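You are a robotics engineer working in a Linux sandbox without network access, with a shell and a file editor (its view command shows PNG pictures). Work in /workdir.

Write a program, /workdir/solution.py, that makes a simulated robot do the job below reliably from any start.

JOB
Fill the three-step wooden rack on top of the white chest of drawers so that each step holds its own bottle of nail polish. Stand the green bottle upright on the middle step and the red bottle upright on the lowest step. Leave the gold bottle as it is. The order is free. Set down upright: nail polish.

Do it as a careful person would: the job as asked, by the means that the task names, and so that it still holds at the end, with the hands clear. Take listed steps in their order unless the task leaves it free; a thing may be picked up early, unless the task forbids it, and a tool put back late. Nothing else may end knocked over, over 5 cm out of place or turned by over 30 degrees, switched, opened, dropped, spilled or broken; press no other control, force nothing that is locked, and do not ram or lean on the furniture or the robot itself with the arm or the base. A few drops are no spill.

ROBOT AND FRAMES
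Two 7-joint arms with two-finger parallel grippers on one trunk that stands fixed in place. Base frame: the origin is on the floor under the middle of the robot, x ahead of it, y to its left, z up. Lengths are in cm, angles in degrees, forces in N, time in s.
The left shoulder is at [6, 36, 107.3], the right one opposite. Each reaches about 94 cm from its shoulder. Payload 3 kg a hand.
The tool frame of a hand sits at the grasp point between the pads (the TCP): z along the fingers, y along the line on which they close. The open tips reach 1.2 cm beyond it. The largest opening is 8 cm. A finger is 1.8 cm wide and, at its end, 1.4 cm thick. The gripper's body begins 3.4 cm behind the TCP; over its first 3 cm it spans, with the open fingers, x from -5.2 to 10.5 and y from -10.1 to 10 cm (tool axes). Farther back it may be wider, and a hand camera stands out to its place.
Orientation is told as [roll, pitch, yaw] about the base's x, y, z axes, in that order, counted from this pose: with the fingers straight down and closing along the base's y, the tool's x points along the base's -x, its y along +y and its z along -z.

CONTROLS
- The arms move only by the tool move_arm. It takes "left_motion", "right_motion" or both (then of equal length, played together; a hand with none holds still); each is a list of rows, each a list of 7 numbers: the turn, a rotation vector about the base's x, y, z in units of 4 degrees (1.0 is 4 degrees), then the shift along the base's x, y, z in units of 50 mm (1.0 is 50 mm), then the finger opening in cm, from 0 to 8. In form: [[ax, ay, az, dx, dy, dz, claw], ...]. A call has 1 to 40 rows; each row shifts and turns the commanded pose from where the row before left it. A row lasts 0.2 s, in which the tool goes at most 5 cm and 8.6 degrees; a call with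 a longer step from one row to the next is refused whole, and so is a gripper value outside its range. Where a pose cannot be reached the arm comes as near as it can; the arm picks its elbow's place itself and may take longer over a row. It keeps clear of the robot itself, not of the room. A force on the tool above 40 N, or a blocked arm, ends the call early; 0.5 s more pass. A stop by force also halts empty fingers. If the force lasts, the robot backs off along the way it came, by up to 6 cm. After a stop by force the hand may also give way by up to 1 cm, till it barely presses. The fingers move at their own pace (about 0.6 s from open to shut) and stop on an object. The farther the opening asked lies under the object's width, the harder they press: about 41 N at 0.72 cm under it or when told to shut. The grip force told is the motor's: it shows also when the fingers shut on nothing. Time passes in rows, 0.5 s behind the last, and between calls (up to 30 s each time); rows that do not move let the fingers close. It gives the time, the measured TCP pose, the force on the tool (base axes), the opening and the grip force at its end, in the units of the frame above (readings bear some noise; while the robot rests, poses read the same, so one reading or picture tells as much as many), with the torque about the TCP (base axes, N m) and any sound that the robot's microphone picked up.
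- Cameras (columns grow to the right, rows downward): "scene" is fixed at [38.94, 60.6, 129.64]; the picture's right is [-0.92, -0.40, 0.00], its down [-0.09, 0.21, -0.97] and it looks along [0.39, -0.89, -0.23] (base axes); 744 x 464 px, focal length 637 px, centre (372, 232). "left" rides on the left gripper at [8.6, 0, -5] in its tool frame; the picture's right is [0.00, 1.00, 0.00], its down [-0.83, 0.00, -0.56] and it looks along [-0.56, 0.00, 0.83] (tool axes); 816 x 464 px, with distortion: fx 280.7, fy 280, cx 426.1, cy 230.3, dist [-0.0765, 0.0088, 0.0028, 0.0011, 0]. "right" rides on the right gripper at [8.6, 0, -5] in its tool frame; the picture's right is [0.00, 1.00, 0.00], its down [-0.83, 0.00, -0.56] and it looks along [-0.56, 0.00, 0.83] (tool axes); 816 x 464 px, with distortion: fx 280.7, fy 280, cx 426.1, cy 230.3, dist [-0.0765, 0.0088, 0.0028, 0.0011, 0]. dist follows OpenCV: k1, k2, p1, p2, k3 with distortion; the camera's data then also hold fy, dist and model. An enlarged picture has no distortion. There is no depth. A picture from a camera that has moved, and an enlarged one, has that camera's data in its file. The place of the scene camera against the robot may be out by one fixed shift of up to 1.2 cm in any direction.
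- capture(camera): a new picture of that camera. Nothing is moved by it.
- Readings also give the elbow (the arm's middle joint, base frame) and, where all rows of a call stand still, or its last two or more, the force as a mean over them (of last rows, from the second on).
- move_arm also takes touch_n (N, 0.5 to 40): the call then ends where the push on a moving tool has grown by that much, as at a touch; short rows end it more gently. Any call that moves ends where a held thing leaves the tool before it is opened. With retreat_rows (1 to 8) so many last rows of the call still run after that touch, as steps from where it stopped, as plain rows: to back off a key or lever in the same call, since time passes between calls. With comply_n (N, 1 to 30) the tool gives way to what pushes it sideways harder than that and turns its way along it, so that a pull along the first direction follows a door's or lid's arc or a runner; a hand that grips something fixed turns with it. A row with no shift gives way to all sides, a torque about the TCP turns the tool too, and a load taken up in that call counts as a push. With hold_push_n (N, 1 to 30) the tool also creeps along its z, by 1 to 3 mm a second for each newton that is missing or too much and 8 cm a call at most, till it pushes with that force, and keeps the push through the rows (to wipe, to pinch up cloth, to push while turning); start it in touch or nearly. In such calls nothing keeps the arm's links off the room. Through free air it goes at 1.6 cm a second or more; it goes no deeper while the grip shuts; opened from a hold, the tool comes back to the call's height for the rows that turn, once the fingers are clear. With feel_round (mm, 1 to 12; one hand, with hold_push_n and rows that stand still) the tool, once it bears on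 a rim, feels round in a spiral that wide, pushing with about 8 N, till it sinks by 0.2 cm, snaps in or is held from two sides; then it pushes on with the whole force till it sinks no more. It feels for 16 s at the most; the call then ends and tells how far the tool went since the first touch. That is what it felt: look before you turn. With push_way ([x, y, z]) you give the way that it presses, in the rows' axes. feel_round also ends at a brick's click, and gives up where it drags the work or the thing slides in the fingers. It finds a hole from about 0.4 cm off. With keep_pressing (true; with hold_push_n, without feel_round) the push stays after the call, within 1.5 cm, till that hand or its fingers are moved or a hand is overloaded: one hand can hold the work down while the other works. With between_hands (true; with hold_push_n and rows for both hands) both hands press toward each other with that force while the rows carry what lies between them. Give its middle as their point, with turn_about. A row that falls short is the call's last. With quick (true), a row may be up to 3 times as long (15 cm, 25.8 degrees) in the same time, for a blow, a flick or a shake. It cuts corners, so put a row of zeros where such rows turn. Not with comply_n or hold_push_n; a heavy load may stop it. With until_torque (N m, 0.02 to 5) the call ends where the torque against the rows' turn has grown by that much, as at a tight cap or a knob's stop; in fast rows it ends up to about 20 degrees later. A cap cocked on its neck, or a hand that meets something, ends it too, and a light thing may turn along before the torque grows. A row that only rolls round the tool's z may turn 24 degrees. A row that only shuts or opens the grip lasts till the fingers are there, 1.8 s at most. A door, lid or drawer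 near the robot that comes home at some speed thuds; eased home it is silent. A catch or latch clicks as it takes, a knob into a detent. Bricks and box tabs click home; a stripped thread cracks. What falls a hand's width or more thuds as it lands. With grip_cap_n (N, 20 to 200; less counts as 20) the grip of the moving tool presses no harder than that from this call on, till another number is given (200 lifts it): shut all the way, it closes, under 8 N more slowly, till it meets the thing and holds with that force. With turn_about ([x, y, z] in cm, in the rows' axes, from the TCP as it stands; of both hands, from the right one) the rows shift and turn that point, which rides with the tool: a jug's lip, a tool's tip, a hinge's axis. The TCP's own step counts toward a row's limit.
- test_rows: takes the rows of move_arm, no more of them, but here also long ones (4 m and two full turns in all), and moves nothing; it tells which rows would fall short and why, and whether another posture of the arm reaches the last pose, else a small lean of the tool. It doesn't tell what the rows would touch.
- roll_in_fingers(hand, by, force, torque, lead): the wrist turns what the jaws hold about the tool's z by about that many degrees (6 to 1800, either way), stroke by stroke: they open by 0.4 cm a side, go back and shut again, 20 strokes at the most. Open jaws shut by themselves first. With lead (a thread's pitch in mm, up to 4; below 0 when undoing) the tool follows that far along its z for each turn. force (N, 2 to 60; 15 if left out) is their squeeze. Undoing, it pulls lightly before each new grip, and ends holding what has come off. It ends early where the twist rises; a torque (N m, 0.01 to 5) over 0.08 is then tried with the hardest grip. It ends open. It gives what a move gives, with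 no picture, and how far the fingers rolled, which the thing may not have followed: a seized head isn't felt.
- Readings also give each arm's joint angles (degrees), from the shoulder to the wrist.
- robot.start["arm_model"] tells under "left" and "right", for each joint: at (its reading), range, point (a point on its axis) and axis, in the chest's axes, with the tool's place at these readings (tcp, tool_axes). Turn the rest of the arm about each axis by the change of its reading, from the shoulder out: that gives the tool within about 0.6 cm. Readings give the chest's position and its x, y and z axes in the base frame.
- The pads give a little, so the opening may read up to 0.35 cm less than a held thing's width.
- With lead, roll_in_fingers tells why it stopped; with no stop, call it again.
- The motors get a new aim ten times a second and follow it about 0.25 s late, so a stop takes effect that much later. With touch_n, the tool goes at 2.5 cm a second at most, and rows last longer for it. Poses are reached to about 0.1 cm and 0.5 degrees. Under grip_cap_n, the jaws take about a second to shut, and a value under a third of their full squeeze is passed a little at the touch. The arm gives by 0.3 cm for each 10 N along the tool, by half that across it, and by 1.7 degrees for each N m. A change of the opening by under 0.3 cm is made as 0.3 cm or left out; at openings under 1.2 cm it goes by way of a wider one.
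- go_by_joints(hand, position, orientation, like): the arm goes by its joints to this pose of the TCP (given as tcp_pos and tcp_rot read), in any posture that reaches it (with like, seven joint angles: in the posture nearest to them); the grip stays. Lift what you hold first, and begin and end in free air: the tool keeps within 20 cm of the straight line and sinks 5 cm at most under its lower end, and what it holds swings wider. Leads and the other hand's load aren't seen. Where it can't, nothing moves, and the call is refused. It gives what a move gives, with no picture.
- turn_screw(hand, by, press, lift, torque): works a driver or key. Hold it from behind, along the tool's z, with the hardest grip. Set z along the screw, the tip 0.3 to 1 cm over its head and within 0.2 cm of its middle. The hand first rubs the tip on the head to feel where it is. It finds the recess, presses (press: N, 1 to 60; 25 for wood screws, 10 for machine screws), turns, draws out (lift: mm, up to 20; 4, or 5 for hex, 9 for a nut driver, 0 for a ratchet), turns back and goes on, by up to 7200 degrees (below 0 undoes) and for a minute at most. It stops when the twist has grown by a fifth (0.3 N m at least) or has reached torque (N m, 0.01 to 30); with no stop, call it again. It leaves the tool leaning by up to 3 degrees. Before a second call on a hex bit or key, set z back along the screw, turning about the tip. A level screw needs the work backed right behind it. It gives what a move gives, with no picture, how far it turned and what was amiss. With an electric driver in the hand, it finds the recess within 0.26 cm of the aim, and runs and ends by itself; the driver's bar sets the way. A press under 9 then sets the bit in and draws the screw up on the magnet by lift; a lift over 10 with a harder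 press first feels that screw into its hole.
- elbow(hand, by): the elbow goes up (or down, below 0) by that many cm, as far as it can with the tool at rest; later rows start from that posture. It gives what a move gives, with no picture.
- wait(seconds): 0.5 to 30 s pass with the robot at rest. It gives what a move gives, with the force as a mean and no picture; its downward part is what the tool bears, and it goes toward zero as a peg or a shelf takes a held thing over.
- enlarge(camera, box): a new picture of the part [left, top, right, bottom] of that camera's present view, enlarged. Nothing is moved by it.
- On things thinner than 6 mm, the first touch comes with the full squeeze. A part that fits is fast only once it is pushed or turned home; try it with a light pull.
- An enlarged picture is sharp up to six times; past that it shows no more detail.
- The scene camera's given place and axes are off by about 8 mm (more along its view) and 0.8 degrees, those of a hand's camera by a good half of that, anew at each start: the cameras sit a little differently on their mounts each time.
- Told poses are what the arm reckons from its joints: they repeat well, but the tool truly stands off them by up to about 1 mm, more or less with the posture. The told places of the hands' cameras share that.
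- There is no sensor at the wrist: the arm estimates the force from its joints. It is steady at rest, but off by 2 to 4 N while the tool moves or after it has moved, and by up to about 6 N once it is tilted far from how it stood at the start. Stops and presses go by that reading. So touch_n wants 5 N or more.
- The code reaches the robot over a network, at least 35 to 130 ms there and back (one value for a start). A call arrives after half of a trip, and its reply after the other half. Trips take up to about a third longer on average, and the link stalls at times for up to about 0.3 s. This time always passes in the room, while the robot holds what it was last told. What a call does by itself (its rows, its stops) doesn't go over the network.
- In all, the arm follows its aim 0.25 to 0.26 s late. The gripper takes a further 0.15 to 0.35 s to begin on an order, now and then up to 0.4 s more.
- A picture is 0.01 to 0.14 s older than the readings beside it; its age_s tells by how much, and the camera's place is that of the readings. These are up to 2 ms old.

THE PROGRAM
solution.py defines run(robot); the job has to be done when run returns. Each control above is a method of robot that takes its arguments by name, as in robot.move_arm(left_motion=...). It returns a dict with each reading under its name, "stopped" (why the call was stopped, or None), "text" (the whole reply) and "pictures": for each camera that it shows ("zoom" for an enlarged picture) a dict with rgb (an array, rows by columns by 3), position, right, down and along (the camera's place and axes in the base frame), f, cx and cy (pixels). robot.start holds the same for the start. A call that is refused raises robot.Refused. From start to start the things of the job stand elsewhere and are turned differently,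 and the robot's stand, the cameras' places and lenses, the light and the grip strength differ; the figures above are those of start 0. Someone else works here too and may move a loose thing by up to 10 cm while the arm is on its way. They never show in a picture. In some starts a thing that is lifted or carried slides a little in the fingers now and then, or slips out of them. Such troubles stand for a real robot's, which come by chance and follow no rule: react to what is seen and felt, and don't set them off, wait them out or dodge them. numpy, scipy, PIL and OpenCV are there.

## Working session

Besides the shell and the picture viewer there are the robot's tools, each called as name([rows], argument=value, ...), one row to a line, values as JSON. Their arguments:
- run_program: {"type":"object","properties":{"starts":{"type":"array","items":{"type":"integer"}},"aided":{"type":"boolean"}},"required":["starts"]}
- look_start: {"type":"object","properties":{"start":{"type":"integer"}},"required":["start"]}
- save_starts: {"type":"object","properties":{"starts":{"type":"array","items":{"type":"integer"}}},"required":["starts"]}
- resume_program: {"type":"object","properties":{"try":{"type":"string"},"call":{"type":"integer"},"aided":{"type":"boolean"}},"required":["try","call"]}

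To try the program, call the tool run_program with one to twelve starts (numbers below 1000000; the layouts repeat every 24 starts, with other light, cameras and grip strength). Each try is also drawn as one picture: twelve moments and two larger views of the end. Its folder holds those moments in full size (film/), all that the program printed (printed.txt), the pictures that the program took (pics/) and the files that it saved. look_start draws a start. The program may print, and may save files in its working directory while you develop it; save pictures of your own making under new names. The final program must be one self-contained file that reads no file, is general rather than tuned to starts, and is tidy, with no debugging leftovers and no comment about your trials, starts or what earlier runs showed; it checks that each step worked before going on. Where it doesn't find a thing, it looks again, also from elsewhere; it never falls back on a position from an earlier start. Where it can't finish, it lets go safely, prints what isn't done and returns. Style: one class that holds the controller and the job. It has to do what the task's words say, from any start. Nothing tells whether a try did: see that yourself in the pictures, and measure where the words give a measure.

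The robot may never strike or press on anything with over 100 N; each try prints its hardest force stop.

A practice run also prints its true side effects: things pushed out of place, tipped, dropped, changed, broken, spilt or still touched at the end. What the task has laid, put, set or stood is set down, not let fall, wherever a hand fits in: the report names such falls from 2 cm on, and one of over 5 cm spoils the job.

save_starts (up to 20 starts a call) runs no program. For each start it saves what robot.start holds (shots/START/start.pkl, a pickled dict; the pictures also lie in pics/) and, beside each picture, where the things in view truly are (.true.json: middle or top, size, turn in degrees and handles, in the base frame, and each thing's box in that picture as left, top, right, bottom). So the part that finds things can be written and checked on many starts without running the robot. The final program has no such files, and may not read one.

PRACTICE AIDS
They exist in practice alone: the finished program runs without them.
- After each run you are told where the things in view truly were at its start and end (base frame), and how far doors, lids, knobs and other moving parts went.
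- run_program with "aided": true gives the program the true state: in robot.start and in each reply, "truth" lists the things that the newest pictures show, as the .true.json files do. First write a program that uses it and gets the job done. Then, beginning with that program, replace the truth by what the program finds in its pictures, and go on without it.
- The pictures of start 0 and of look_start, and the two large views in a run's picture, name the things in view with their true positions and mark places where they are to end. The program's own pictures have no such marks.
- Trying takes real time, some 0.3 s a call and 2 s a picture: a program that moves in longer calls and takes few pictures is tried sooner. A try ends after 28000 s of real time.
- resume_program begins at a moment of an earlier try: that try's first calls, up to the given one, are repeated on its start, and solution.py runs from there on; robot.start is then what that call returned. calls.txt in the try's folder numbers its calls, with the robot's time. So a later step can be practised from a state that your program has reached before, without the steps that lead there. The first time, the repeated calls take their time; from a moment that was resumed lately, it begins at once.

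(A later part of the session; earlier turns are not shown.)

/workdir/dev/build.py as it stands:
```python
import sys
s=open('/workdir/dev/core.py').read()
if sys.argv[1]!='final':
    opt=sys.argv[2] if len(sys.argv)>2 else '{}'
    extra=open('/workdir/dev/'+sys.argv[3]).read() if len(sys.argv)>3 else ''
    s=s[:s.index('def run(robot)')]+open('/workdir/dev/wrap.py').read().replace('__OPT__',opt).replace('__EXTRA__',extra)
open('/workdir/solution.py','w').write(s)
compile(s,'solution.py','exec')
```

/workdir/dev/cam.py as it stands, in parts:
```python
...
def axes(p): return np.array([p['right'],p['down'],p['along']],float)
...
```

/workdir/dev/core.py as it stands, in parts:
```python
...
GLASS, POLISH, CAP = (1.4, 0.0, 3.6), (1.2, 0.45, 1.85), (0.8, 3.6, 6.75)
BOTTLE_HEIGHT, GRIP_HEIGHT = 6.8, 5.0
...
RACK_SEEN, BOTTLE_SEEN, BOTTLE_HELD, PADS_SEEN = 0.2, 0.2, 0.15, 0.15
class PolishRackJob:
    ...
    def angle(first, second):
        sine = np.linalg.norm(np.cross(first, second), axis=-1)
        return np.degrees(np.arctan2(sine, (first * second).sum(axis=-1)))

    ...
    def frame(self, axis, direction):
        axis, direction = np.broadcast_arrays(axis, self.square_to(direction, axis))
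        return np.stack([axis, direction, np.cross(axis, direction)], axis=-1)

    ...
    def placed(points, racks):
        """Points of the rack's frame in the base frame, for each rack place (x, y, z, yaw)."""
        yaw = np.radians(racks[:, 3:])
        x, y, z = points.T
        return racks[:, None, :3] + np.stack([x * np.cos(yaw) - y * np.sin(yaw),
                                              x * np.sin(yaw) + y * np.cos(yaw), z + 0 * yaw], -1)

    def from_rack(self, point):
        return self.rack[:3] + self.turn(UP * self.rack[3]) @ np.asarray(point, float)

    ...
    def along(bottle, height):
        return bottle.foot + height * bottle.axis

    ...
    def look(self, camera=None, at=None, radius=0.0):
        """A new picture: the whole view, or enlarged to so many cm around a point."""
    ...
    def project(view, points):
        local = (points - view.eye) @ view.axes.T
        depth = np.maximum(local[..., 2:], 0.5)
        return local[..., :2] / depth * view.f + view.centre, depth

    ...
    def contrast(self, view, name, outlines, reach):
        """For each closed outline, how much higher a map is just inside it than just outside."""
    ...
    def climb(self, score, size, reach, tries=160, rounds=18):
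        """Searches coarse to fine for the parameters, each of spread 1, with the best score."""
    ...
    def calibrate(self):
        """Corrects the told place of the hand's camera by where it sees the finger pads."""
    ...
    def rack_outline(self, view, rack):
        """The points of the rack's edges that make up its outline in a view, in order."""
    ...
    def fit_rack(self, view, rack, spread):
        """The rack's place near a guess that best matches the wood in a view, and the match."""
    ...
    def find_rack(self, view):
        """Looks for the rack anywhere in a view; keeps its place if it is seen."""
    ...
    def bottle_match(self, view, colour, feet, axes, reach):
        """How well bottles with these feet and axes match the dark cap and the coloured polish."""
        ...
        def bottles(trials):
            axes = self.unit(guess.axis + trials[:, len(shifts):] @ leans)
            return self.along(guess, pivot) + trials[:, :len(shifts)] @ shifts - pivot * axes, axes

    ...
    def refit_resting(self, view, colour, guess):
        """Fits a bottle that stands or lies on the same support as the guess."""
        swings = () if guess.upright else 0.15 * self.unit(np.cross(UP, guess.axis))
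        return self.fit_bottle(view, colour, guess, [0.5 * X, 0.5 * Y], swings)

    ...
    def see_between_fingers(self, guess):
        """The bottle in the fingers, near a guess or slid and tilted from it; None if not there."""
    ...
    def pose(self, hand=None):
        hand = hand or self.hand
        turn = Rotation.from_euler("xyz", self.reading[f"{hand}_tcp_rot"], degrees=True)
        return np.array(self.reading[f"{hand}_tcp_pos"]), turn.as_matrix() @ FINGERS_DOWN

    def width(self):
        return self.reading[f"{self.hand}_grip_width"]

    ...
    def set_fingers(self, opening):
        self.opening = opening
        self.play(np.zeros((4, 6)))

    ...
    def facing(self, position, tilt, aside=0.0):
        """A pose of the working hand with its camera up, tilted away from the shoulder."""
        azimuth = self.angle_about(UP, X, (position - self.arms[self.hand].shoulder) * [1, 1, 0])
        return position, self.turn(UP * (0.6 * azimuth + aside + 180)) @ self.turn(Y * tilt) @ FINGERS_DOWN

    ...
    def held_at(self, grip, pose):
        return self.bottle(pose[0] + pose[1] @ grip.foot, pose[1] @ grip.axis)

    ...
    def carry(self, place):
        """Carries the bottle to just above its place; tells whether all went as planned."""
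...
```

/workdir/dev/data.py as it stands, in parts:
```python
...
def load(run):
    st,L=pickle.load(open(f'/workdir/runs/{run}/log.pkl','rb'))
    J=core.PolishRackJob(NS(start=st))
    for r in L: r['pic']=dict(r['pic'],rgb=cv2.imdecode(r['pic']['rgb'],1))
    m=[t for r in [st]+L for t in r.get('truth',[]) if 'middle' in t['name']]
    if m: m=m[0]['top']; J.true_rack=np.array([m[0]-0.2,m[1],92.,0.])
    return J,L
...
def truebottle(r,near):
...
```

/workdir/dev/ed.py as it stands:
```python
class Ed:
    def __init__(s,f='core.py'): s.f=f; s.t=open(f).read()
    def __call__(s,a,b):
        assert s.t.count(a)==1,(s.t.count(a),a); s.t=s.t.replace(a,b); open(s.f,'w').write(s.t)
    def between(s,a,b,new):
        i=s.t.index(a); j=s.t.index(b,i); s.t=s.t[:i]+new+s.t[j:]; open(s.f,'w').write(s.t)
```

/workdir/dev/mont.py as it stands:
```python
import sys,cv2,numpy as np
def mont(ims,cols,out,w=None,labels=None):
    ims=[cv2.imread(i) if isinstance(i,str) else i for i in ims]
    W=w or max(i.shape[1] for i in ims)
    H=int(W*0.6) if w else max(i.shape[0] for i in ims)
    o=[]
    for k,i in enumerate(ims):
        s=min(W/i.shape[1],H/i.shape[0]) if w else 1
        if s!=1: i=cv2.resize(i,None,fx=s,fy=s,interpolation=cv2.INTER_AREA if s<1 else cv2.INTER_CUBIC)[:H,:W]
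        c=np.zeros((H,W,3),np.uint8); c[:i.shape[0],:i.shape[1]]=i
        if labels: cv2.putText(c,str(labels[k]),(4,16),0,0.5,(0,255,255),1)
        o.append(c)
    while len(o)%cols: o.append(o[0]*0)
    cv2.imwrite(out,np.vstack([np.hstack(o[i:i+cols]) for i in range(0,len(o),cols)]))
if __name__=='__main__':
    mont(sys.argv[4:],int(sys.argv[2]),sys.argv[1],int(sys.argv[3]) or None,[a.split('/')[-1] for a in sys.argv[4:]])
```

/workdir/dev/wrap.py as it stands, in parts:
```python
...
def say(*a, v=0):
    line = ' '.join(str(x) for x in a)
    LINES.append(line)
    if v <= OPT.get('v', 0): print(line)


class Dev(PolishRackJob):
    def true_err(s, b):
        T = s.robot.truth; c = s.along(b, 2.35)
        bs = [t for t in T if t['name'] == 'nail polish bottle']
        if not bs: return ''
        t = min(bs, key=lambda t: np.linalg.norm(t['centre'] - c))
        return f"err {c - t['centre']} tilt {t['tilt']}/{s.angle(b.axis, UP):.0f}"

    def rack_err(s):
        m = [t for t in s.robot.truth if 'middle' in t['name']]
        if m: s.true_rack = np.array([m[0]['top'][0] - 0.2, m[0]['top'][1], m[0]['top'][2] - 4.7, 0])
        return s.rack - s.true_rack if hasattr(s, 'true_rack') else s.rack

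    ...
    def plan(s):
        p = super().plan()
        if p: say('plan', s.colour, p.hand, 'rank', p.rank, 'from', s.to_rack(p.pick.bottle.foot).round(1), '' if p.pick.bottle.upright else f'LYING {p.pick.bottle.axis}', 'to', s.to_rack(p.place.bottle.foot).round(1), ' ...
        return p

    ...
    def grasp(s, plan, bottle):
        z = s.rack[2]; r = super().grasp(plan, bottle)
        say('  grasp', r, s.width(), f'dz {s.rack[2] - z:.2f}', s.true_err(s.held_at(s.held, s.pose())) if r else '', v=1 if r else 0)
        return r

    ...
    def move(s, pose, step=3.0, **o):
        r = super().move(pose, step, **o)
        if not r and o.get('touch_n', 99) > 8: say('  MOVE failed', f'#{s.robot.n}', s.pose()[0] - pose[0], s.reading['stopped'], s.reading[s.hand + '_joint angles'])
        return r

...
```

View /workdir/pics/a.png

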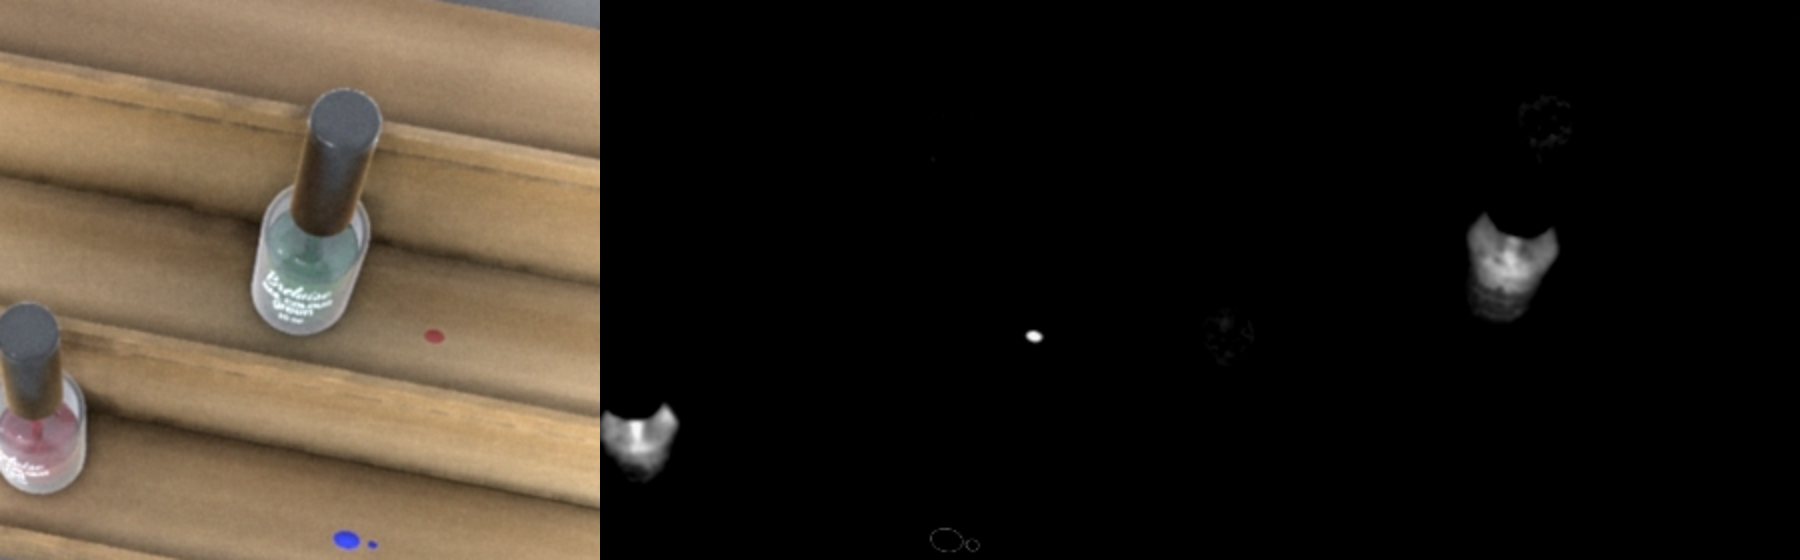

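```bash
cd /workdir/dev; python3 - <<'E'
from ed import Ed
e=Ed()
e('''        maps = {"dark": -logs.mean(axis=2) / 0.7,
                "wood": np.clip(np.minimum(warm / 0.15, yellow / 0.28), 0, 1.2),
''','''        dark, wood = -logs.mean(axis=2) / 0.7, np.clip(np.minimum(warm / 0.15, yellow / 0.28), 0, 1.2)
        maps = {"dark": dark, "wood": wood, "cap": dark - 0.7 * wood,
''')
e('''    def calibrate(self):
        """Corrects the told place of the hand's camera by where it sees the finger pads."""''','''    def fit_pads(self):
        """Corrects the told place of the hand's camera by where it sees the finger pads, if it does."""''')
e('''        arm.calibrated = score(best[None], 0.04)[0] > PADS_SEEN
        if arm.calibrated:
            arm.eye = arm.eye + 0.5 * best[:3]
            arm.eye_axes = arm.eye_axes @ self.turn(0.4 * best[3] * roll_axis).T
''','''        seen = score(best[None], 0.04)[0] > PADS_SEEN
        if seen:
            arm.eye = arm.eye + 0.5 * best[:3]
            arm.eye_axes = arm.eye_axes @ self.turn(0.4 * best[3] * roll_axis).T
        return seen

    def fit_camera_aim(self, views, pivots):
        """Turns the hand's camera about the fingers till views from afar and nearby agree on the rack."""
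        arm = self.arms[self.hand]
        outlines = [self.rack_outline(view, self.rack) for view in views]

        def score(trials, reach):
            total = 0.0
            for view, pivot, outline in zip(views, pivots, outlines):
                points = self.placed(outline, self.rack + 0.5 * trials[:, :4]) - pivot
                turns = self.turn(0.5 * trials[:, 4:] @ view.axes[:2])
                total += self.contrast(view, "wood", pivot + points @ turns, reach)
            return total

        best = self.climb(score, 6, 0.8, tries=200, rounds=28)
        seen = score(best[None], 0.2)[0] > RACK_SEEN * len(views)
        if seen:
            turn = self.turn(0.5 * best[4:] @ arm.eye_axes[:2])
            arm.eye, arm.eye_axes = turn @ arm.eye, arm.eye_axes @ turn.T
            self.rack = self.rack + 0.5 * best[:4]
        return seen
''')
e('''            seen = [arm.eye + (p - arm.eye - 0.5 * trials[:, None, :3]) @ turns.transpose(0, 2, 1) for p in pads]
            return sum(self.contrast(view, "dark", position + p @ rotation.T, reach) for p in seen) / 2
''','''            moved = [arm.eye + (p - arm.eye - 0.5 * trials[:, None, :3]) @ turns for p in pads]
            return sum(self.contrast(view, "dark", position + p @ rotation.T, reach) for p in moved) / 2
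''')
e('np.outer(-0.4 * trials[:, 3], roll_axis)','np.outer(0.4 * trials[:, 3], roll_axis)')
e('''        if match > RACK_SEEN:
            self.rack = self.fit_rack(view, rack, (0.2, 0.2, 0.2, 0.4))[0]
        return match > RACK_SEEN
''','''        if match > RACK_SEEN:
            height_known = self.hand is not None and self.arms[self.hand].calibrated
            if height_known:
                rack[2] = self.rack[2]
            self.rack = self.fit_rack(view, rack, (0.3, 0.3, 0.0 if height_known else 0.3, 0.4))[0]
        return match > RACK_SEEN
''')
e('''        """How well bottles with these feet and axes match the dark cap and the coloured polish."""''','''        """How well bottles with these feet and axes match a view: in shape, and in the polish's colour."""''')
e('''        return (0.4 * self.contrast(view, "dark", outline(*CAP), reach)
                + 0.25 * self.contrast(view, "dark", top, reach)
                + 0.35 * self.contrast(view, colour, outline(*POLISH), max(reach, 0.12)))
''','''        shape = (0.4 * self.contrast(view, "cap", outline(*CAP), reach) + 0.25 * self.contrast(view, "cap", top, reach)
                 - 0.2 * self.contrast(view, "wood", outline(*GLASS), reach))
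        return np.array([shape, 0.35 * self.contrast(view, colour, outline(*POLISH), max(reach, 0.12))])
''')
e('''            return self.bottle_match(view, colour, *bottles(trials), reach)
''','''            return self.bottle_match(view, colour, *bottles(trials), reach).sum(axis=0)
''')
e('''        return self.bottle(feet[0], axes[0]), score(best, 0.1)[0]
''','''        shape, polish = self.bottle_match(view, colour, feet, axes, 0.1)[:, 0]
        return SimpleNamespace(bottle=self.bottle(feet[0], axes[0]), match=shape + polish, polish=polish)
''')
e('"""The bottle near a guess that best matches a view, and the match.','"""The bottle near a guess that best matches a view, with the match and the polish\'s share of it.')
e('np.argmax(self.bottle_match(view, colour, feet, axes, 0.3))','np.argmax(self.bottle_match(view, colour, feet, axes, 0.3).sum(axis=0))')
e('''        bottle, match = max(fits, key=lambda fit: fit[1], default=(None, 0.0))
        return bottle if match > BOTTLE_SEEN else None
''','''        fits = [fit for fit in fits if fit.match > BOTTLE_SEEN and fit.polish > POLISH_SEEN]
        return max(fits, key=lambda fit: fit.match).bottle if fits else None
''')
e('''        bottle, match = max(zip(fits, (0.03, 0.015, 0.0)), key=lambda fit: fit[0][1] + fit[1])[0]
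        return bottle if match > BOTTLE_HELD else None
''','''        best = fits[np.argmax([fit.match + favour for fit, favour in zip(fits, (0.03, 0.015, 0.0))])]
        return best.bottle if best.match > BOTTLE_HELD else None
''')
e('RACK_SEEN, BOTTLE_SEEN, BOTTLE_HELD, PADS_SEEN = 0.2, 0.2, 0.15, 0.15','RACK_SEEN, PADS_SEEN = 0.2, 0.15\nBOTTLE_SEEN, POLISH_SEEN, BOTTLE_HELD = 0.25, 0.04, 0.12')
e('''            seen, match = self.refit_resting(self.look(at=self.along(bottle, 3.4), radius=6), self.colour, bottle)
            if match < BOTTLE_SEEN or np.linalg.norm(self.along(seen, 3.4) - self.along(bottle, 3.4)) > 1.5:
                return None
            bottle = self.bottles[self.colour] = seen
''','''            middle = self.along(bottle, BOTTLE_HEIGHT / 2)
            fit = self.refit_resting(self.look(at=middle, radius=6), self.colour, bottle)
            if fit.match < BOTTLE_SEEN or np.linalg.norm(self.along(fit.bottle, BOTTLE_HEIGHT / 2) - middle) > 1.5:
                return None
            bottle = self.bottles[self.colour] = fit.bottle
''')
e('''    def survey(self):
''','''    def calibrate(self):
        """Corrects the told place of the hand's camera by the pads and by the rack from two places."""
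        pads_seen, afar = self.fit_pads(), self.pose()
        view = self.look(at=self.from_rack(SURVEY_SPOTS[0]), radius=13)
        if self.move(self.facing(self.from_rack(NEAR_VIEWPOINT), 38)):
            rack_seen = self.fit_camera_aim([view, self.look()], [afar[0], self.pose()[0]])
            self.arms[self.hand].calibrated = pads_seen and rack_seen
        self.move(afar)

    def survey(self):
''')
e('''            if not self.arms[self.hand].calibrated:
                self.calibrate()
            rack_seen = rack_seen or self.find_rack(self.look())
            if not rack_seen:
                continue
            views = [self.look(at=self.from_rack(spot), radius=12) for spot in ((-1, 0, 5), (-19, 0, 0))]
''','''            rack_seen = rack_seen or self.find_rack(self.look())
            if not rack_seen:
                continue
            if not self.arms[self.hand].calibrated:
                self.calibrate()
            views = [self.look(at=self.from_rack(spot), radius=13) for spot in SURVEY_SPOTS]
''')
e('''PURPOSES =''','''NEAR_VIEWPOINT = (-11, 0, 15)
SURVEY_SPOTS = ((-1, 0, 5), (-19, 0, 0))
PURPOSES =''')
e.between('    def grasp(self','    def carry(self','''    def grasp(self, plan, bottle):
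        """Shuts the fingers on the bottle; tells whether they hold it as planned."""
        self.set_fingers(0.0)
        seen = abs(self.width() - plan.grip.width) < 0.4 and self.see_between_fingers(bottle)
        if not seen or np.linalg.norm(self.along(seen, GRIP_HEIGHT) - self.along(bottle, GRIP_HEIGHT)) > 1.2:
            self.setbacks[plan.hand, plan.rank] += 1
            return False
        centring = (self.pose()[0] - self.along(bottle, GRIP_HEIGHT)) @ self.pose()[1][:, 1]
        self.held = SimpleNamespace(**vars(self.in_tool_frame(bottle)), width=plan.grip.width,
                                    opening=plan.grip.opening, seen=self.in_tool_frame(seen))
        self.held.foot[1] = plan.grip.foot[1]
        return True

    def in_tool_frame(self, bottle):
        position, rotation = self.pose()
        return SimpleNamespace(foot=(bottle.foot - position) @ rotation, axis=bottle.axis @ rotation)

    def check_grip(self):
        """Looks at the carried bottle and notes how it hangs; tells whether the grip is as it was."""
        if self.width() < 0.8:
            self.held = None
            return False
        before = self.held_at(self.held.seen, self.pose())
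        seen = self.see_between_fingers(before)
        if seen is None:
            return False
        slide = np.linalg.norm(self.along(seen, GRIP_HEIGHT) - self.along(before, GRIP_HEIGHT))
        unchanged = slide < 0.45 and self.angle(seen.axis, before.axis) < 7
        if not unchanged:
            self.held.seen = self.in_tool_frame(seen)
            self.held.foot, self.held.axis = self.held.seen.foot, self.held.seen.axis
        return unchanged

''')
e('''        centring = (self.pose()[0] - self.along(bottle, GRIP_HEIGHT)) @ self.pose()[1][:, 1]
''','')
w=Ed('wrap.py')
w('''s.matches[colour] = max(s.bottle_match(v, colour, b.foot[None], b.axis[None], 0.1)[0] for v in views)''','''s.matches[colour] = max((s.bottle_match(v, colour, b.foot[None], b.axis[None], 0.1)[:, 0] for v in views), key=sum)''')
w("m{s.matches.get(c, 0):.2f}","m{s.matches.get(c, 0)}")
w("z = s.rack[2]; r = super().grasp(plan, bottle)","r = super().grasp(plan, bottle)")
w("""f'dz {s.rack[2] - z:.2f}', s.true_err(s.held_at(s.held, s.pose())) if r else ''""","""s.true_err(s.held_at(s.held, s.pose())) + ' seen ' + s.true_err(s.held_at(s.held.seen, s.pose())) if r else ''""")
w("    def confirm_rack","""    def calibrate(s):
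        super().calibrate(); say('cal', s.hand, s.arms[s.hand].calibrated, s.rack_err())

    def confirm_rack""")
E
python3 build.py dev "{'v':0}"
```

```text
(no output)
```

run_program(starts=[0,3,6,8], aided=true)

```text
start 0: the program ran to its end; ended at 138 s after 113 calls; force stops 0; side effects: none; picture: runs/007_start0/film.png
truly, at the start (base frame, cm): nail polish bottle middle [72.5, -20.0, 94.3], turned -90.0 degrees; polish rack middle step top [92.7, -10.0, 96.7], turned -90.0 degrees; nail polish bottle middle [72.5, 0.0, 94.3], turned -90.0 degrees; polish rack front step top [87.7, -10.0, 93.2], turned -90.0 degrees; polish brush cap middle [72.5, -20.0, 95.8], turned -90.0 degrees; polish brush cap middle [72.5, 0.0, 95.8], turned -90.0 degrees
truly, at the end (base frame, cm): nail polish bottle middle [92.7, -12.0, 99.0], turned -85.0 degrees; polish rack middle step top [92.7, -10.0, 96.7], turned -90.0 degrees; nail polish bottle middle [87.8, -7.0, 95.5], turned -105.0 degrees; polish rack front step top [87.7, -10.0, 93.2], turned -90.0 degrees; polish brush cap middle [87.8, -7.0, 97.0], turned -105.0 degrees; polish brush cap middle [92.7, -12.0, 100.5], turned -85.0 degrees; polish brush cap middle [97.7, 0.0, 104.0], turned -90.0 degrees; polish rack middle [92.5, -10.0, 96.4], turned -90.0 degrees; nail polish bottle middle [97.7, 0.0, 102.5], turned -90.0 degrees; top craft chest drawer middle [74.1, -10.0, 79.7], slid to 0.0 (shut 0.0, open 34.3)
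truly, parts that move: top craft chest drawer slides from 0 (shut) to 343 (open) mm: 0 at the start, 0 to 0 on the way, 0 at the end; second craft chest drawer slides from 0 (shut) to 343 (open) mm: 0 at the start, 0 to 0 on the way, 0 at the end; mixer cup slides from 0 (shut) to 3 (open) mm: -0 at the start, -0 to -0 on the way, -0 at the end
cal right True [-0.02  0.05 -0.19  0.07]
plan green right rank 1 from [-20.1 -10.1   0. ]  to [ 0.2 -8.   4.7]  cost 3.7
  check #22 False w 1.53 [-18.  -9.   1.] d [-2.87  0.01 -0.33] err [-2.09  0.02 -0.7 ] tilt 0/20
plan green right rank 1 from [-15.2  -9.    0. ]  to [ 0.2 -8.   4.7]  cost 3.1
  grasp False 1.53 
plan green right rank 3 from [-15.2  -9.1   0. ]  to [ 0.2 -2.   4.7]  cost 4.5
plan red right rank 0 from [-20.2  10.1   0. ]  to [-4.8  3.   1.2]  cost 3.3
The green bottle stands on the middle step.
The red bottle stands on the lowest step.
calls 113 time 137 cpu 29 elbow 36

start 3: the program ran to its end; ended at 617 s after 467 calls; force stops 1, the hardest at 40 N; side effects: none; picture: runs/007_start3/film.png
truly, at the start (base frame, cm): nail polish bottle middle [70.0, -11.9, 94.3], turned -90.0 degrees; polish rack middle step top [90.2, -1.9, 96.7], turned -90.0 degrees; nail polish bottle middle [70.0, 8.1, 94.3], turned -90.0 degrees; polish rack front step top [85.2, -1.9, 93.2], turned -90.0 degrees; polish brush cap middle [70.0, -11.9, 95.8], turned -90.0 degrees; polish brush cap middle [70.0, 8.1, 95.8], turned -90.0 degrees
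truly, at the end (base frame, cm): nail polish bottle middle [80.0, -9.9, 94.3], turned 51.0 degrees; polish rack middle step top [90.5, -1.9, 96.7], turned -89.0 degrees; nail polish bottle middle [85.5, -1.9, 95.5], turned -110.0 degrees; polish rack front step top [85.5, -2.0, 93.2], turned -89.0 degrees; polish brush cap middle [80.0, -9.9, 95.8], turned 51.0 degrees; polish brush cap middle [85.5, -1.9, 97.0], turned -110.0 degrees; polish brush cap middle [95.3, 8.1, 104.0], turned -89.0 degrees; polish rack middle [90.3, -1.9, 96.4], turned -89.0 degrees; nail polish bottle middle [95.3, 8.1, 102.5], turned -89.0 degrees; top craft chest drawer middle [74.1, -5.0, 79.7], slid to 0.0 (shut 0.0, open 34.3)
truly, parts that move: top craft chest drawer slides from 0 (shut) to 343 (open) mm: 0 at the start, 0 to 0 on the way, 0 at the end; second craft chest drawer slides from 0 (shut) to 343 (open) mm: 0 at the start, 0 to 0 on the way, 0 at the end; mixer cup slides from 0 (shut) to 3 (open) mm: -0 at the start, -0 to -0 on the way, -0 at the end
2.22] [50.1, 40.5, -36.2, 104.8, -30.9, -6.9, -82.9]
plan green right rank 0 from [-9.7 -7.6  1.4] LYING [-0.9   0.44  0.  ] to [-12.2  -6.    0. ]  cost 8.0
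  check #289 False w 1.51 [-11.1  -8.2   2.9] d [ 0.15 -0.07 -0.24] err [-0.1   0.14  0.17] tilt 29/31
plan green right rank 1 from [-10.2  -8.5   0. ]  to [ 0.2 -8.   4.7]  cost 3.4
  check #314 False w 1.53 [-14.2  -8.3   2.6] d [-3.9  -0.33  0.09] err [-2.79 -0.26 -0.23] tilt 0/30
STOP move_arm stopped in row 6 (right hand): the arm was blocked (forearm on somethi
plan green right rank 1 from [-11.4  -7.9   0. ]  to [ 0.2 -8.   4.7]  cost 3.4
  check #338 False w 1.62 [-11.6  -7.9   0.4] d [-0.24 -0.03 -0.94] err [-0.16 -0.    0.26] tilt 0/2
  check #340 False w 1.51 [-11.3  -7.9   0.9] d [ 0.26  0.01 -0.45] err [-0.11  0.03 -0.14] tilt 0/2
plan green right rank 1 from [-11.4  -7.8   0. ]  to [ 0.2 -8.   4.7]  cost 3.4
  check #361 False w 1.53 [-13.9  -8.1   0.8] d [-2.58 -0.18 -0.37] err [-1.89 -0.11 -0.57] tilt 0/19
plan green right rank 1 from [-11.7  -7.8   0. ]  to [ 0.2 -8.   4.7]  cost 3.4
  check #384 False w 1.53 [-11.7  -7.8   0.8] d [-0.07  0.02 -0.47] err [-0.09  0.01  0.7 ] tilt 0/4
  lower False gap 0.85 [-11.76  -7.71   0.86] [30.1, 32.9, -12.8, 102.8, -15.6, 3.4, -152.9]
  lower False gap 0.84 [-11.1   -7.72   0.85] [28.8, 33.7, -11.7, 101.2, -16.0, 4.1, -153.0]
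  lower False gap 0.83 [-12.28  -7.74   0.84] [30.2, 32.1, -13.0, 104.0, -17.3, 3.0, -151.2]
  lower False gap 0.86 [-11.7   -7.73   0.87] [29.1, 32.8, -11.9, 102.6, -17.7, 3.6, -151.3]
plan green right rank 1 from [-11.6  -7.7   0. ]  to [ 0.2 -8.   4.7]  cost 3.4
  check #417 False w 1.6 [-11.8  -7.6   0.8] d [-0.22 -0.   -0.56] err [-0.09  0.1   0.77] tilt 0/3
  lower False gap 0.87 [-11.75  -7.6    0.88] [29.9, 32.9, -12.1, 101.8, -12.9, 5.7, -155.5]
  lower False gap 0.85 [-11.15  -7.66   0.86] [28.7, 33.7, -11.1, 100.3, -13.2, 6.3, -155.6]
  lower False gap 0.86 [-12.39  -7.69   0.87] [29.9, 32.0, -12.1, 103.3, -14.8, 5.2, -153.8]
  lower False gap 0.86 [-11.83  -7.67   0.87] [28.8, 32.7, -11.1, 101.9, -15.2, 5.8, -153.8]
plan green right rank 1 from [-11.7  -7.6   0. ]  to [ 0.2 -8.   4.7]  cost 3.4
  check #454 False w 1.53 [-14.   -8.3   2.5] d [-3.78 -0.33  0.07] err [-2.75 -0.23 -0.36] tilt 0/30
STOP move_arm stopped in row 7 (right hand): the arm was blocked (forearm on somethi
The green bottle is NOT seen standing on the middle step.
The red bottle stands on the lowest step.
calls 467 time 616 cpu 127 elbow 36

start 6: the program ran to its end; ended at 84 s after 72 calls; force stops 0; side effects: none; picture: runs/007_start6/film.png
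truly, at the start (base frame, cm): nail polish bottle middle [64.6, -25.0, 94.3], turned -90.0 degrees; polish rack middle step top [84.8, -15.0, 96.7], turned -90.0 degrees; nail polish bottle middle [64.6, -5.0, 94.3], turned -90.0 degrees; polish rack front step top [79.8, -15.0, 93.2], turned -90.0 degrees; polish brush cap middle [64.6, -25.0, 95.8], turned -90.0 degrees; polish brush cap middle [64.6, -5.0, 95.8], turned -90.0 degrees
truly, at the end (base frame, cm): nail polish bottle middle [85.0, -16.9, 99.0], turned -85.0 degrees; polish rack middle step top [84.8, -15.0, 96.7], turned -90.0 degrees; nail polish bottle middle [79.9, -9.0, 95.5], turned -105.0 degrees; polish rack front step top [79.8, -15.0, 93.2], turned -90.0 degrees; polish brush cap middle [79.9, -9.0, 97.0], turned -105.0 degrees; polish brush cap middle [85.0, -16.9, 100.5], turned -85.0 degrees; polish brush cap middle [89.8, -5.0, 104.0], turned -90.0 degrees; polish rack middle [84.6, -15.0, 96.4], turned -90.0 degrees; nail polish bottle middle [89.8, -5.0, 102.5], turned -90.0 degrees; top craft chest drawer middle [74.1, -15.0, 79.7], slid to 0.0 (shut 0.0, open 34.3)
truly, parts that move: top craft chest drawer slides from 0 (shut) to 343 (open) mm: 0 at the start, 0 to 0 on the way, 0 at the end; second craft chest drawer slides from 0 (shut) to 343 (open) mm: 0 at the start, 0 to 0 on the way, 0 at the end
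cal right True [ 0.   -0.17 -0.14  0.02]
plan green right rank 0 from [-20.1 -10.    0. ]  to [ 0.2 -2.   4.7]  cost 2.3
plan red right rank 0 from [-20.1  10.1   0. ]  to [-4.8  6.   1.2]  cost 2.8
The green bottle stands on the middle step.
The red bottle stands on the lowest step.
calls 72 time 83 cpu 18 elbow 37

start 8: the program ran to its end; ended at 257 s after 221 calls; force stops 0; side effects: none; picture: runs/007_start8/film.png
truly, at the start (base frame, cm): nail polish bottle middle [75.2, -15.0, 94.3], turned -90.0 degrees; polish rack middle step top [95.4, -5.0, 96.7], turned -90.0 degrees; nail polish bottle middle [75.2, 5.0, 94.3], turned -90.0 degrees; polish rack front step top [90.4, -5.0, 93.2], turned -90.0 degrees; polish brush cap middle [75.2, -15.0, 95.8], turned -90.0 degrees; polish brush cap middle [75.2, 5.0, 95.8], turned -90.0 degrees; remover bottle cap middle [75.0, 34.0, 88.8], turned -102.0 degrees
truly, at the end (base frame, cm): nail polish bottle middle [95.6, -15.0, 99.0], turned -90.0 degrees; polish rack middle step top [95.4, -5.0, 96.7], turned -90.0 degrees; nail polish bottle middle [90.4, -5.0, 95.5], turned -84.0 degrees; polish rack front step top [90.4, -5.0, 93.2], turned -90.0 degrees; polish brush cap middle [90.4, -5.0, 97.0], turned -84.0 degrees; polish brush cap middle [100.4, 5.0, 104.0], turned -90.0 degrees; nail polish bottle middle [100.4, 5.0, 102.5], turned -90.0 degrees; polish brush cap middle [95.6, -15.0, 100.5], turned -90.0 degrees; polish rack middle [95.2, -5.0, 96.4], turned -90.0 degrees; top craft chest drawer middle [74.1, -5.0, 79.7], slid to 0.0 (shut 0.0, open 34.3); remover bottle cap middle [75.0, 34.0, 88.8], turned -102.0 degrees
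truly, parts that move: top craft chest drawer slides from 0 (shut) to 343 (open) mm: 0 at the start, 0 to 0 on the way, 0 at the end; second craft chest drawer slides from 0 (shut) to 343 (open) mm: 0 at the start, 0 to 0 on the way, 0 at the end; mixer cup slides from 0 (shut) to 3 (open) mm: -0 at the start, -0 to -0 on the way, -0 at the end
1.3, 101.1, -19.1, -19.3, -132.3]
  lower False gap 0.43 [-21.02   9.32   0.43] [60.2, 47.0, -40.6, 99.7, -19.8, -19.1, -131.8]
  lower False gap 0.43 [-22.23   9.38   0.44] [63.4, 46.7, -43.2, 102.6, -18.8, -20.6, -131.2]
  lower False gap 0.45 [-21.66   9.28   0.45] [62.1, 46.9, -42.4, 101.2, -20.0, -19.6, -130.9]
plan red right rank 3 from [-19.8  10.2   0. ]  to [-4.8  0.   1.2]  cost 4.3
  check #98 False w 1.6 [-15.8   2.9   1.3] d [-2.41 -0.43 -0.03] err [-1.75 -0.39 -0.26] tilt 0/20
STOP move_arm stopped in row 1 (right hand): the arm was blocked (forearm on somethi
  MOVE failed #102 [0.02 0.12 0.56] stopped in row 1 (right hand): the arm was blocked (forearm on something outside); the commanded pose is now the measured one [61.0, 55.8, -49.9, 95.1, -8.7, -19.4, -129.3]
STOP move_arm stopped in row 4 (right hand): the arm was blocked (forearm on somethi
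STOP move_arm stopped in row 1 (right hand): the arm was blocked (forearm on somethi
  lower False gap 2.12 [-15.63   3.21   2.16] [61.3, 56.1, -50.4, 94.9, -8.2, -19.8, -128.9]
STOP move_arm stopped in row 4 (right hand): the arm was blocked (forearm on somethi
STOP move_arm stopped in row 4 (right hand): the arm was blocked (forearm on somethi
  lower False gap 2.49 [-14.93   3.38   2.54] [60.2, 56.8, -50.1, 93.0, -8.4, -19.7, -128.4]
STOP move_arm stopped in row 7 (right hand): the arm was blocked (forearm on somethi
STOP move_arm stopped in row 4 (right hand): the arm was blocked (forearm on somethi
  lower False gap 2.77 [-15.92   3.73   2.85] [63.2, 57.1, -52.6, 95.7, -7.0, -21.9, -127.4]
STOP move_arm stopped in row 6 (right hand): the arm was blocked (forearm on somethi
STOP move_arm stopped in row 3 (right hand): the arm was blocked (forearm on somethi
  lower False gap 4.43 [-15.39   3.96   4.54] [62.9, 56.1, -53.0, 94.8, -7.9, -21.3, -126.8]
plan red right rank 3 from [-12.9   4.4   0. ]  to [-4.8  0.   1.2]  cost 3.0
  check #134 False w 1.56 [-12.   -0.1   0.5] d [-1.81 -0.16 -0.84] err [-1.2  -0.18  0.24] tilt 0/15
plan red right rank 3 from [-10.  -0.   0.]  to [-4.8  0.   1.2]  cost 2.4
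  check #166 False w 1.66 [-11.8  -0.3   0.5] d [-1.65 -0.26 -0.74] err [-1.11 -0.24  0.25] tilt 0/14
  check #170 False w 1.52 [-12.3  -0.3   0.6] d [-0.38 -0.06 -0.88] err [-1.48 -0.32 -0.81] tilt 14/3
plan red right rank 3 from [-10.1   0.1   0. ]  to [-4.8 -0.   1.2]  cost 2.4
The green bottle stands on the middle step.
The red bottle stands on the lowest step.
calls 221 time 257 cpu 53 elbow 36
```

```bash
cd /workdir/dev; cat > ov.py <<'E'
from data import *
from mont import mont
def draw(J,v,im,b,col,parts=(core.GLASS,core.POLISH,core.CAP)):
    F=J.frame(b.axis,np.array([.3,.5,.1])); a=np.linspace(0,2*np.pi,40)
    for r,lo,hi in parts:
        for h in(lo,hi):
            P=b.foot+np.c_[h+0*a,r*np.cos(a),r*np.sin(a)]@F.T
            cv2.polylines(im,[np.int32(J.project(v,P)[0]*8)],True,col,1,cv2.LINE_AA,3)
def bright(v): return np.ascontiguousarray(np.clip(v.rgb[:,:,::-1]*(170/np.percentile(v.rgb,90)),0,255).astype(np.uint8))
if __name__=='__main__':
    import sys
    ims=[];lab=[]
    for a in sys.argv[2:]:
        run,ns=a.split(':'); J,L=load(run)
        for n in ns.split(','):
            r=[r for r in L if r['n']==int(n)][0]; v=view(J,r); im=bright(v); b=truebottle(r,J.pose()[0])
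            if sys.argv[1]=='1': draw(J,v,im,b,(0,255,255))
            ims.append(im[:,180:636]); lab.append(f'{n} w{J.width()} t{J.angle(b.axis,core.UP):.0f} {(b.foot-J.pose()[0]).round(1)}')
    mont(ims,4,'/workdir/pics/a.png',None,lab)
E
grep -h "check.*False" ../runs/007_start3/lines.txt | cut -c1-130 | head -8; python3 ov.py 1 007_start0:18,20,22 007_start8:96,98,134,170 007_start3:384,454,338,340,289
```

```text
  check #24 False w 1.55 [-14.2  -8.1   1.6] d [-4.05 -0.02  0.24] err [-2.89 -0.07 -0.18] tilt 0/32
  check #47 False w 1.6 [-14.1  -8.3   1.5] d [-3.93 -0.3   0.19] err [-2.8  -0.23 -0.23] tilt 0/31
  check #70 False w 1.6 [-14.5  -8.4   1.5] d [-3.92 -0.35  0.22] err [-2.81 -0.24 -0.12] tilt 0/31
  check #93 False w 1.6 [-14.2  -8.3   1.4] d [-3.98 -0.35  0.13] err [-2.84 -0.22 -0.24] tilt 0/31
  check #116 False w 1.72 [-10.9  -8.    1.3] d [-0.28 -0.03 -0.06] err [ 0.08 -0.03  1.17] tilt 0/7
  check #153 False w 1.53 [-13.2  -8.    2.2] d [-3.02  0.   -0.31] err [-2.24  0.07 -0.58] tilt 0/22
  check #181 False w 1.55 [-8.8 -8.   2.6] d [-3.96  0.01  0.16] err [-2.86 -0.01 -0.21] tilt 0/31
  check #248 False w 1.51 [-8.2 -7.5  6.4] d [-0.24  0.    0.18] err [-0.33  0.28 -0.01] tilt 81/87
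```

View /workdir/pics/a.png

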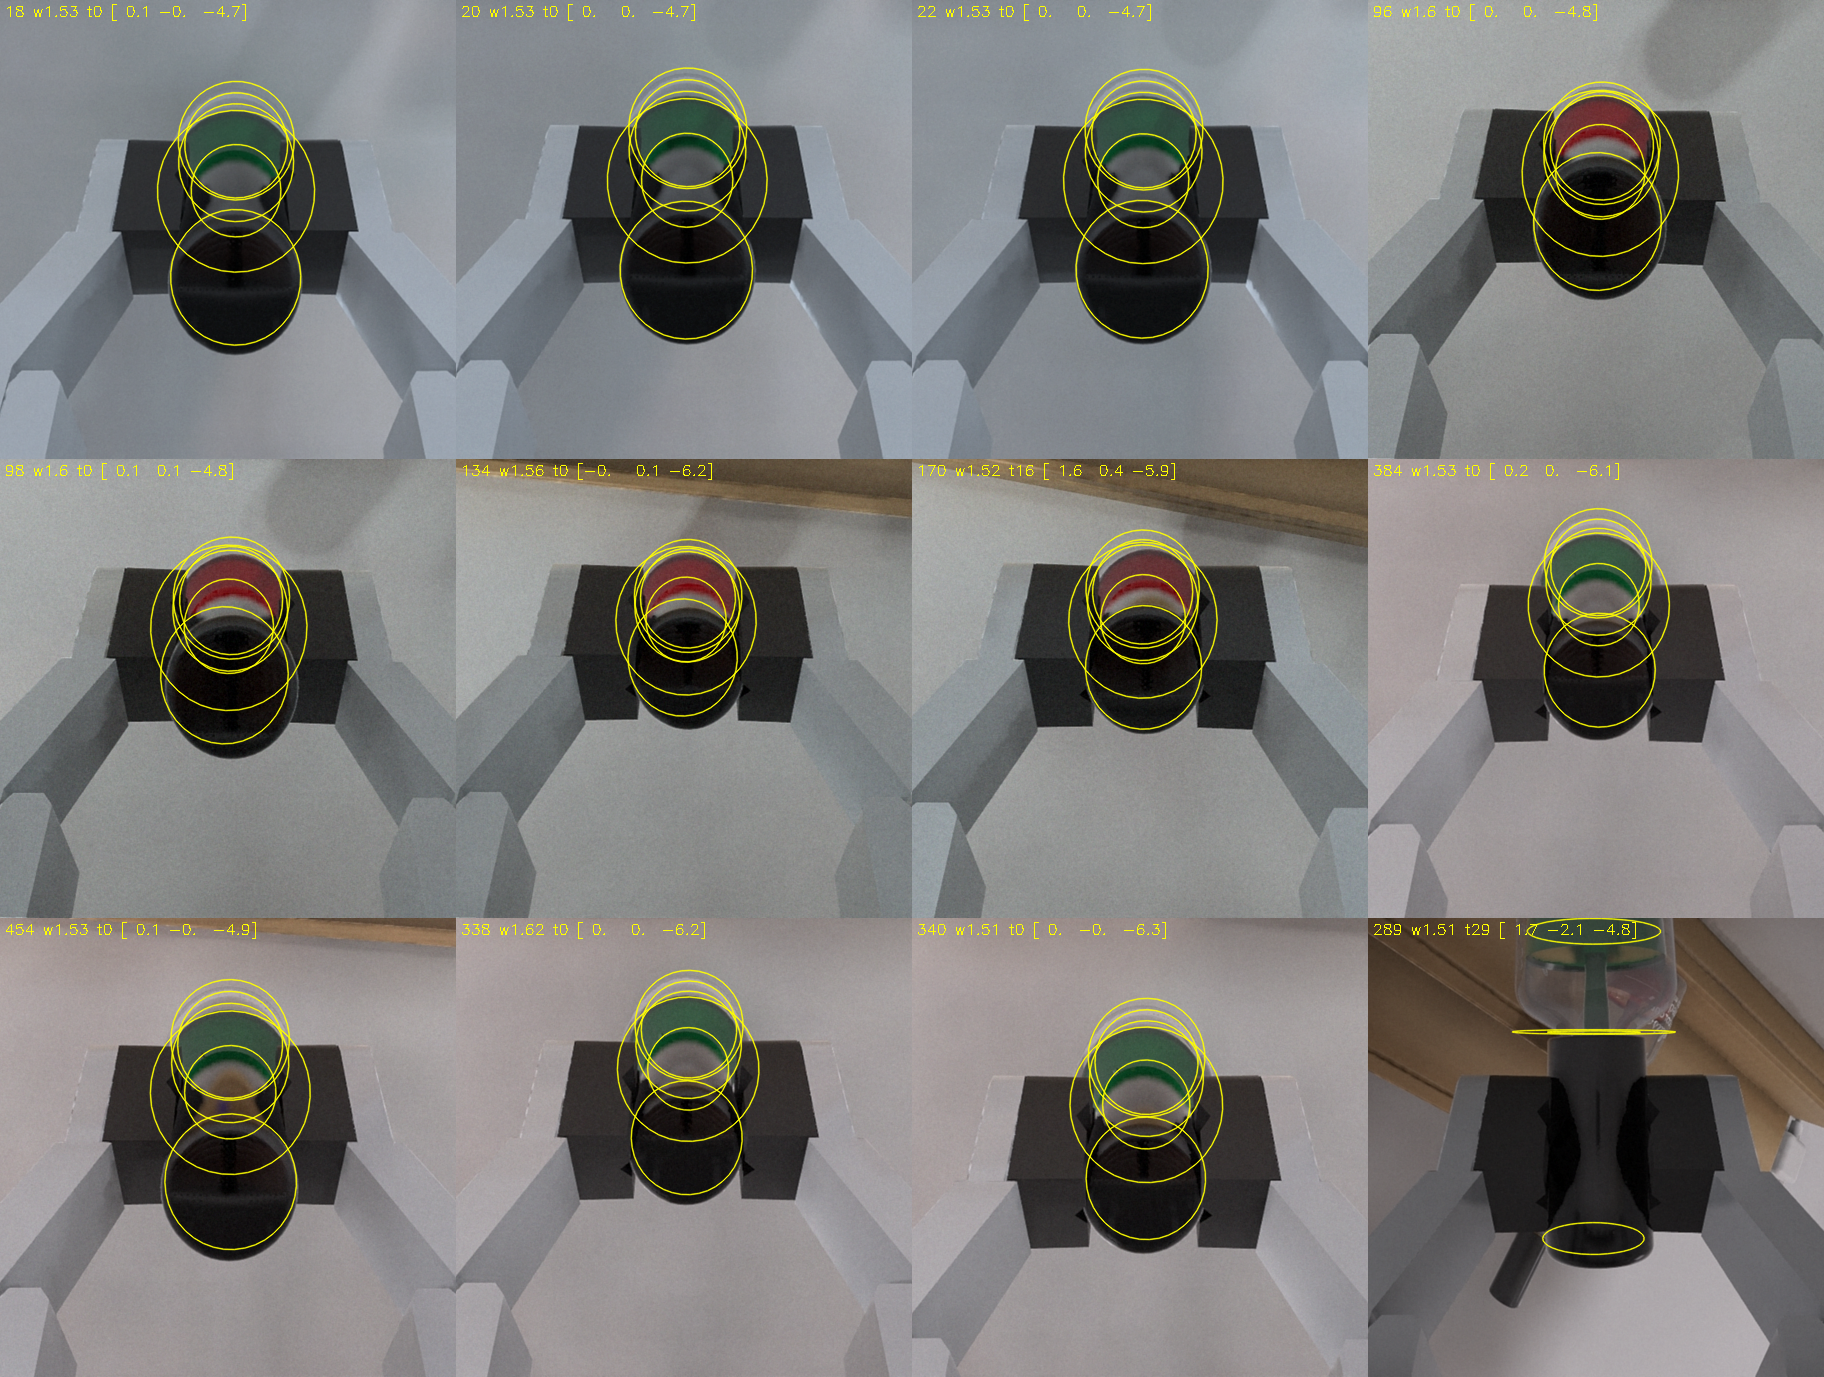

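```bash
cd /workdir/dev; cat > t_model.py <<'E'
from data import *
import sys
S=[]
for run in ['007_start0','007_start3','007_start6','007_start8']:
    J,L=load(run)
    for r in L[::2]:
        if r['tag'] in('see_between_fingers','reach_for'):
            v=view(J,r); b=truebottle(r,J.pose()[0])
            if b and b.upright and b.axis[2]>0.999 and J.angle(b.axis,v.eye-b.foot)<30: del v.rgb; v.maps={k:v.maps[k] for k in('cap',r['colour'])}; S.append((J,v,b,r['tag'],r['colour']))
print(len(S))
a=np.linspace(0,2*np.pi,40,endpoint=False)
for tag in('see_between_fingers','reach_for'):
    print(tag); out=[]
    for J,v,b,t,c in S:
        if t!=tag: continue
        def sc(tr,reach):
            P=b.foot+np.stack([tr[:,:1]*.15+0.8*np.cos(a),tr[:,1:2]*.15+0.8*np.sin(a),6.8+tr[:,2:3]*.3+0*a],-1)
            return J.contrast(v,'cap',P,reach)
        p=J.climb(sc,3,0.2); out.append(np.r_[p*[.15,.15,.3],sc(p[None],.1)])
    out=np.array(out); print(len(out),out.mean(0),out.std(0))
for c in('green','red'):
  for tag in('see_between_fingers','reach_for'):
    print(c,tag)
    for rad in(1.1,1.2,1.3):
        row=[]
        for h in(0.4,0.8,1.2,1.6,2.0,2.4):
            row.append(np.mean([J.contrast(v,c,(b.foot+np.c_[rad*np.cos(a),rad*np.sin(a),h+0*a])[None],0.08)[0] for J,v,b,t,k in S if k==c and t==tag]))
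        print(rad,np.array(row))
E
python3 t_model.py
```

```text
97
see_between_fingers
71 [-0.29 -0.05 -0.28  0.83] [0.12 0.06 0.18 0.12]
reach_for
26 [-0.07  0.02 -0.09  0.82] [0.04 0.06 0.28 0.06]
green see_between_fingers
1.1 [0.14 0.18 0.22 0.27 0.31 0.31]
1.2 [0.13 0.13 0.13 0.15 0.19 0.26]
1.3 [0.09 0.08 0.07 0.07 0.07 0.09]
green reach_for
1.1 [0.17 0.18 0.18 0.2  0.21 0.23]
1.2 [0.2  0.24 0.27 0.3  0.33 0.36]
1.3 [0.18 0.19 0.2  0.21 0.21 0.21]
red see_between_fingers
1.1 [0.24 0.25 0.29 0.32 0.34 0.27]
1.2 [0.17 0.2  0.24 0.27 0.27 0.29]
1.3 [0.09 0.11 0.1  0.09 0.09 0.12]
red reach_for
1.1 [0.05 0.05 0.06 0.05 0.04 0.04]
1.2 [0.01 0.04 0.09 0.16 0.23 0.28]
1.3 [0.17 0.22 0.26 0.27 0.27 0.26]
```

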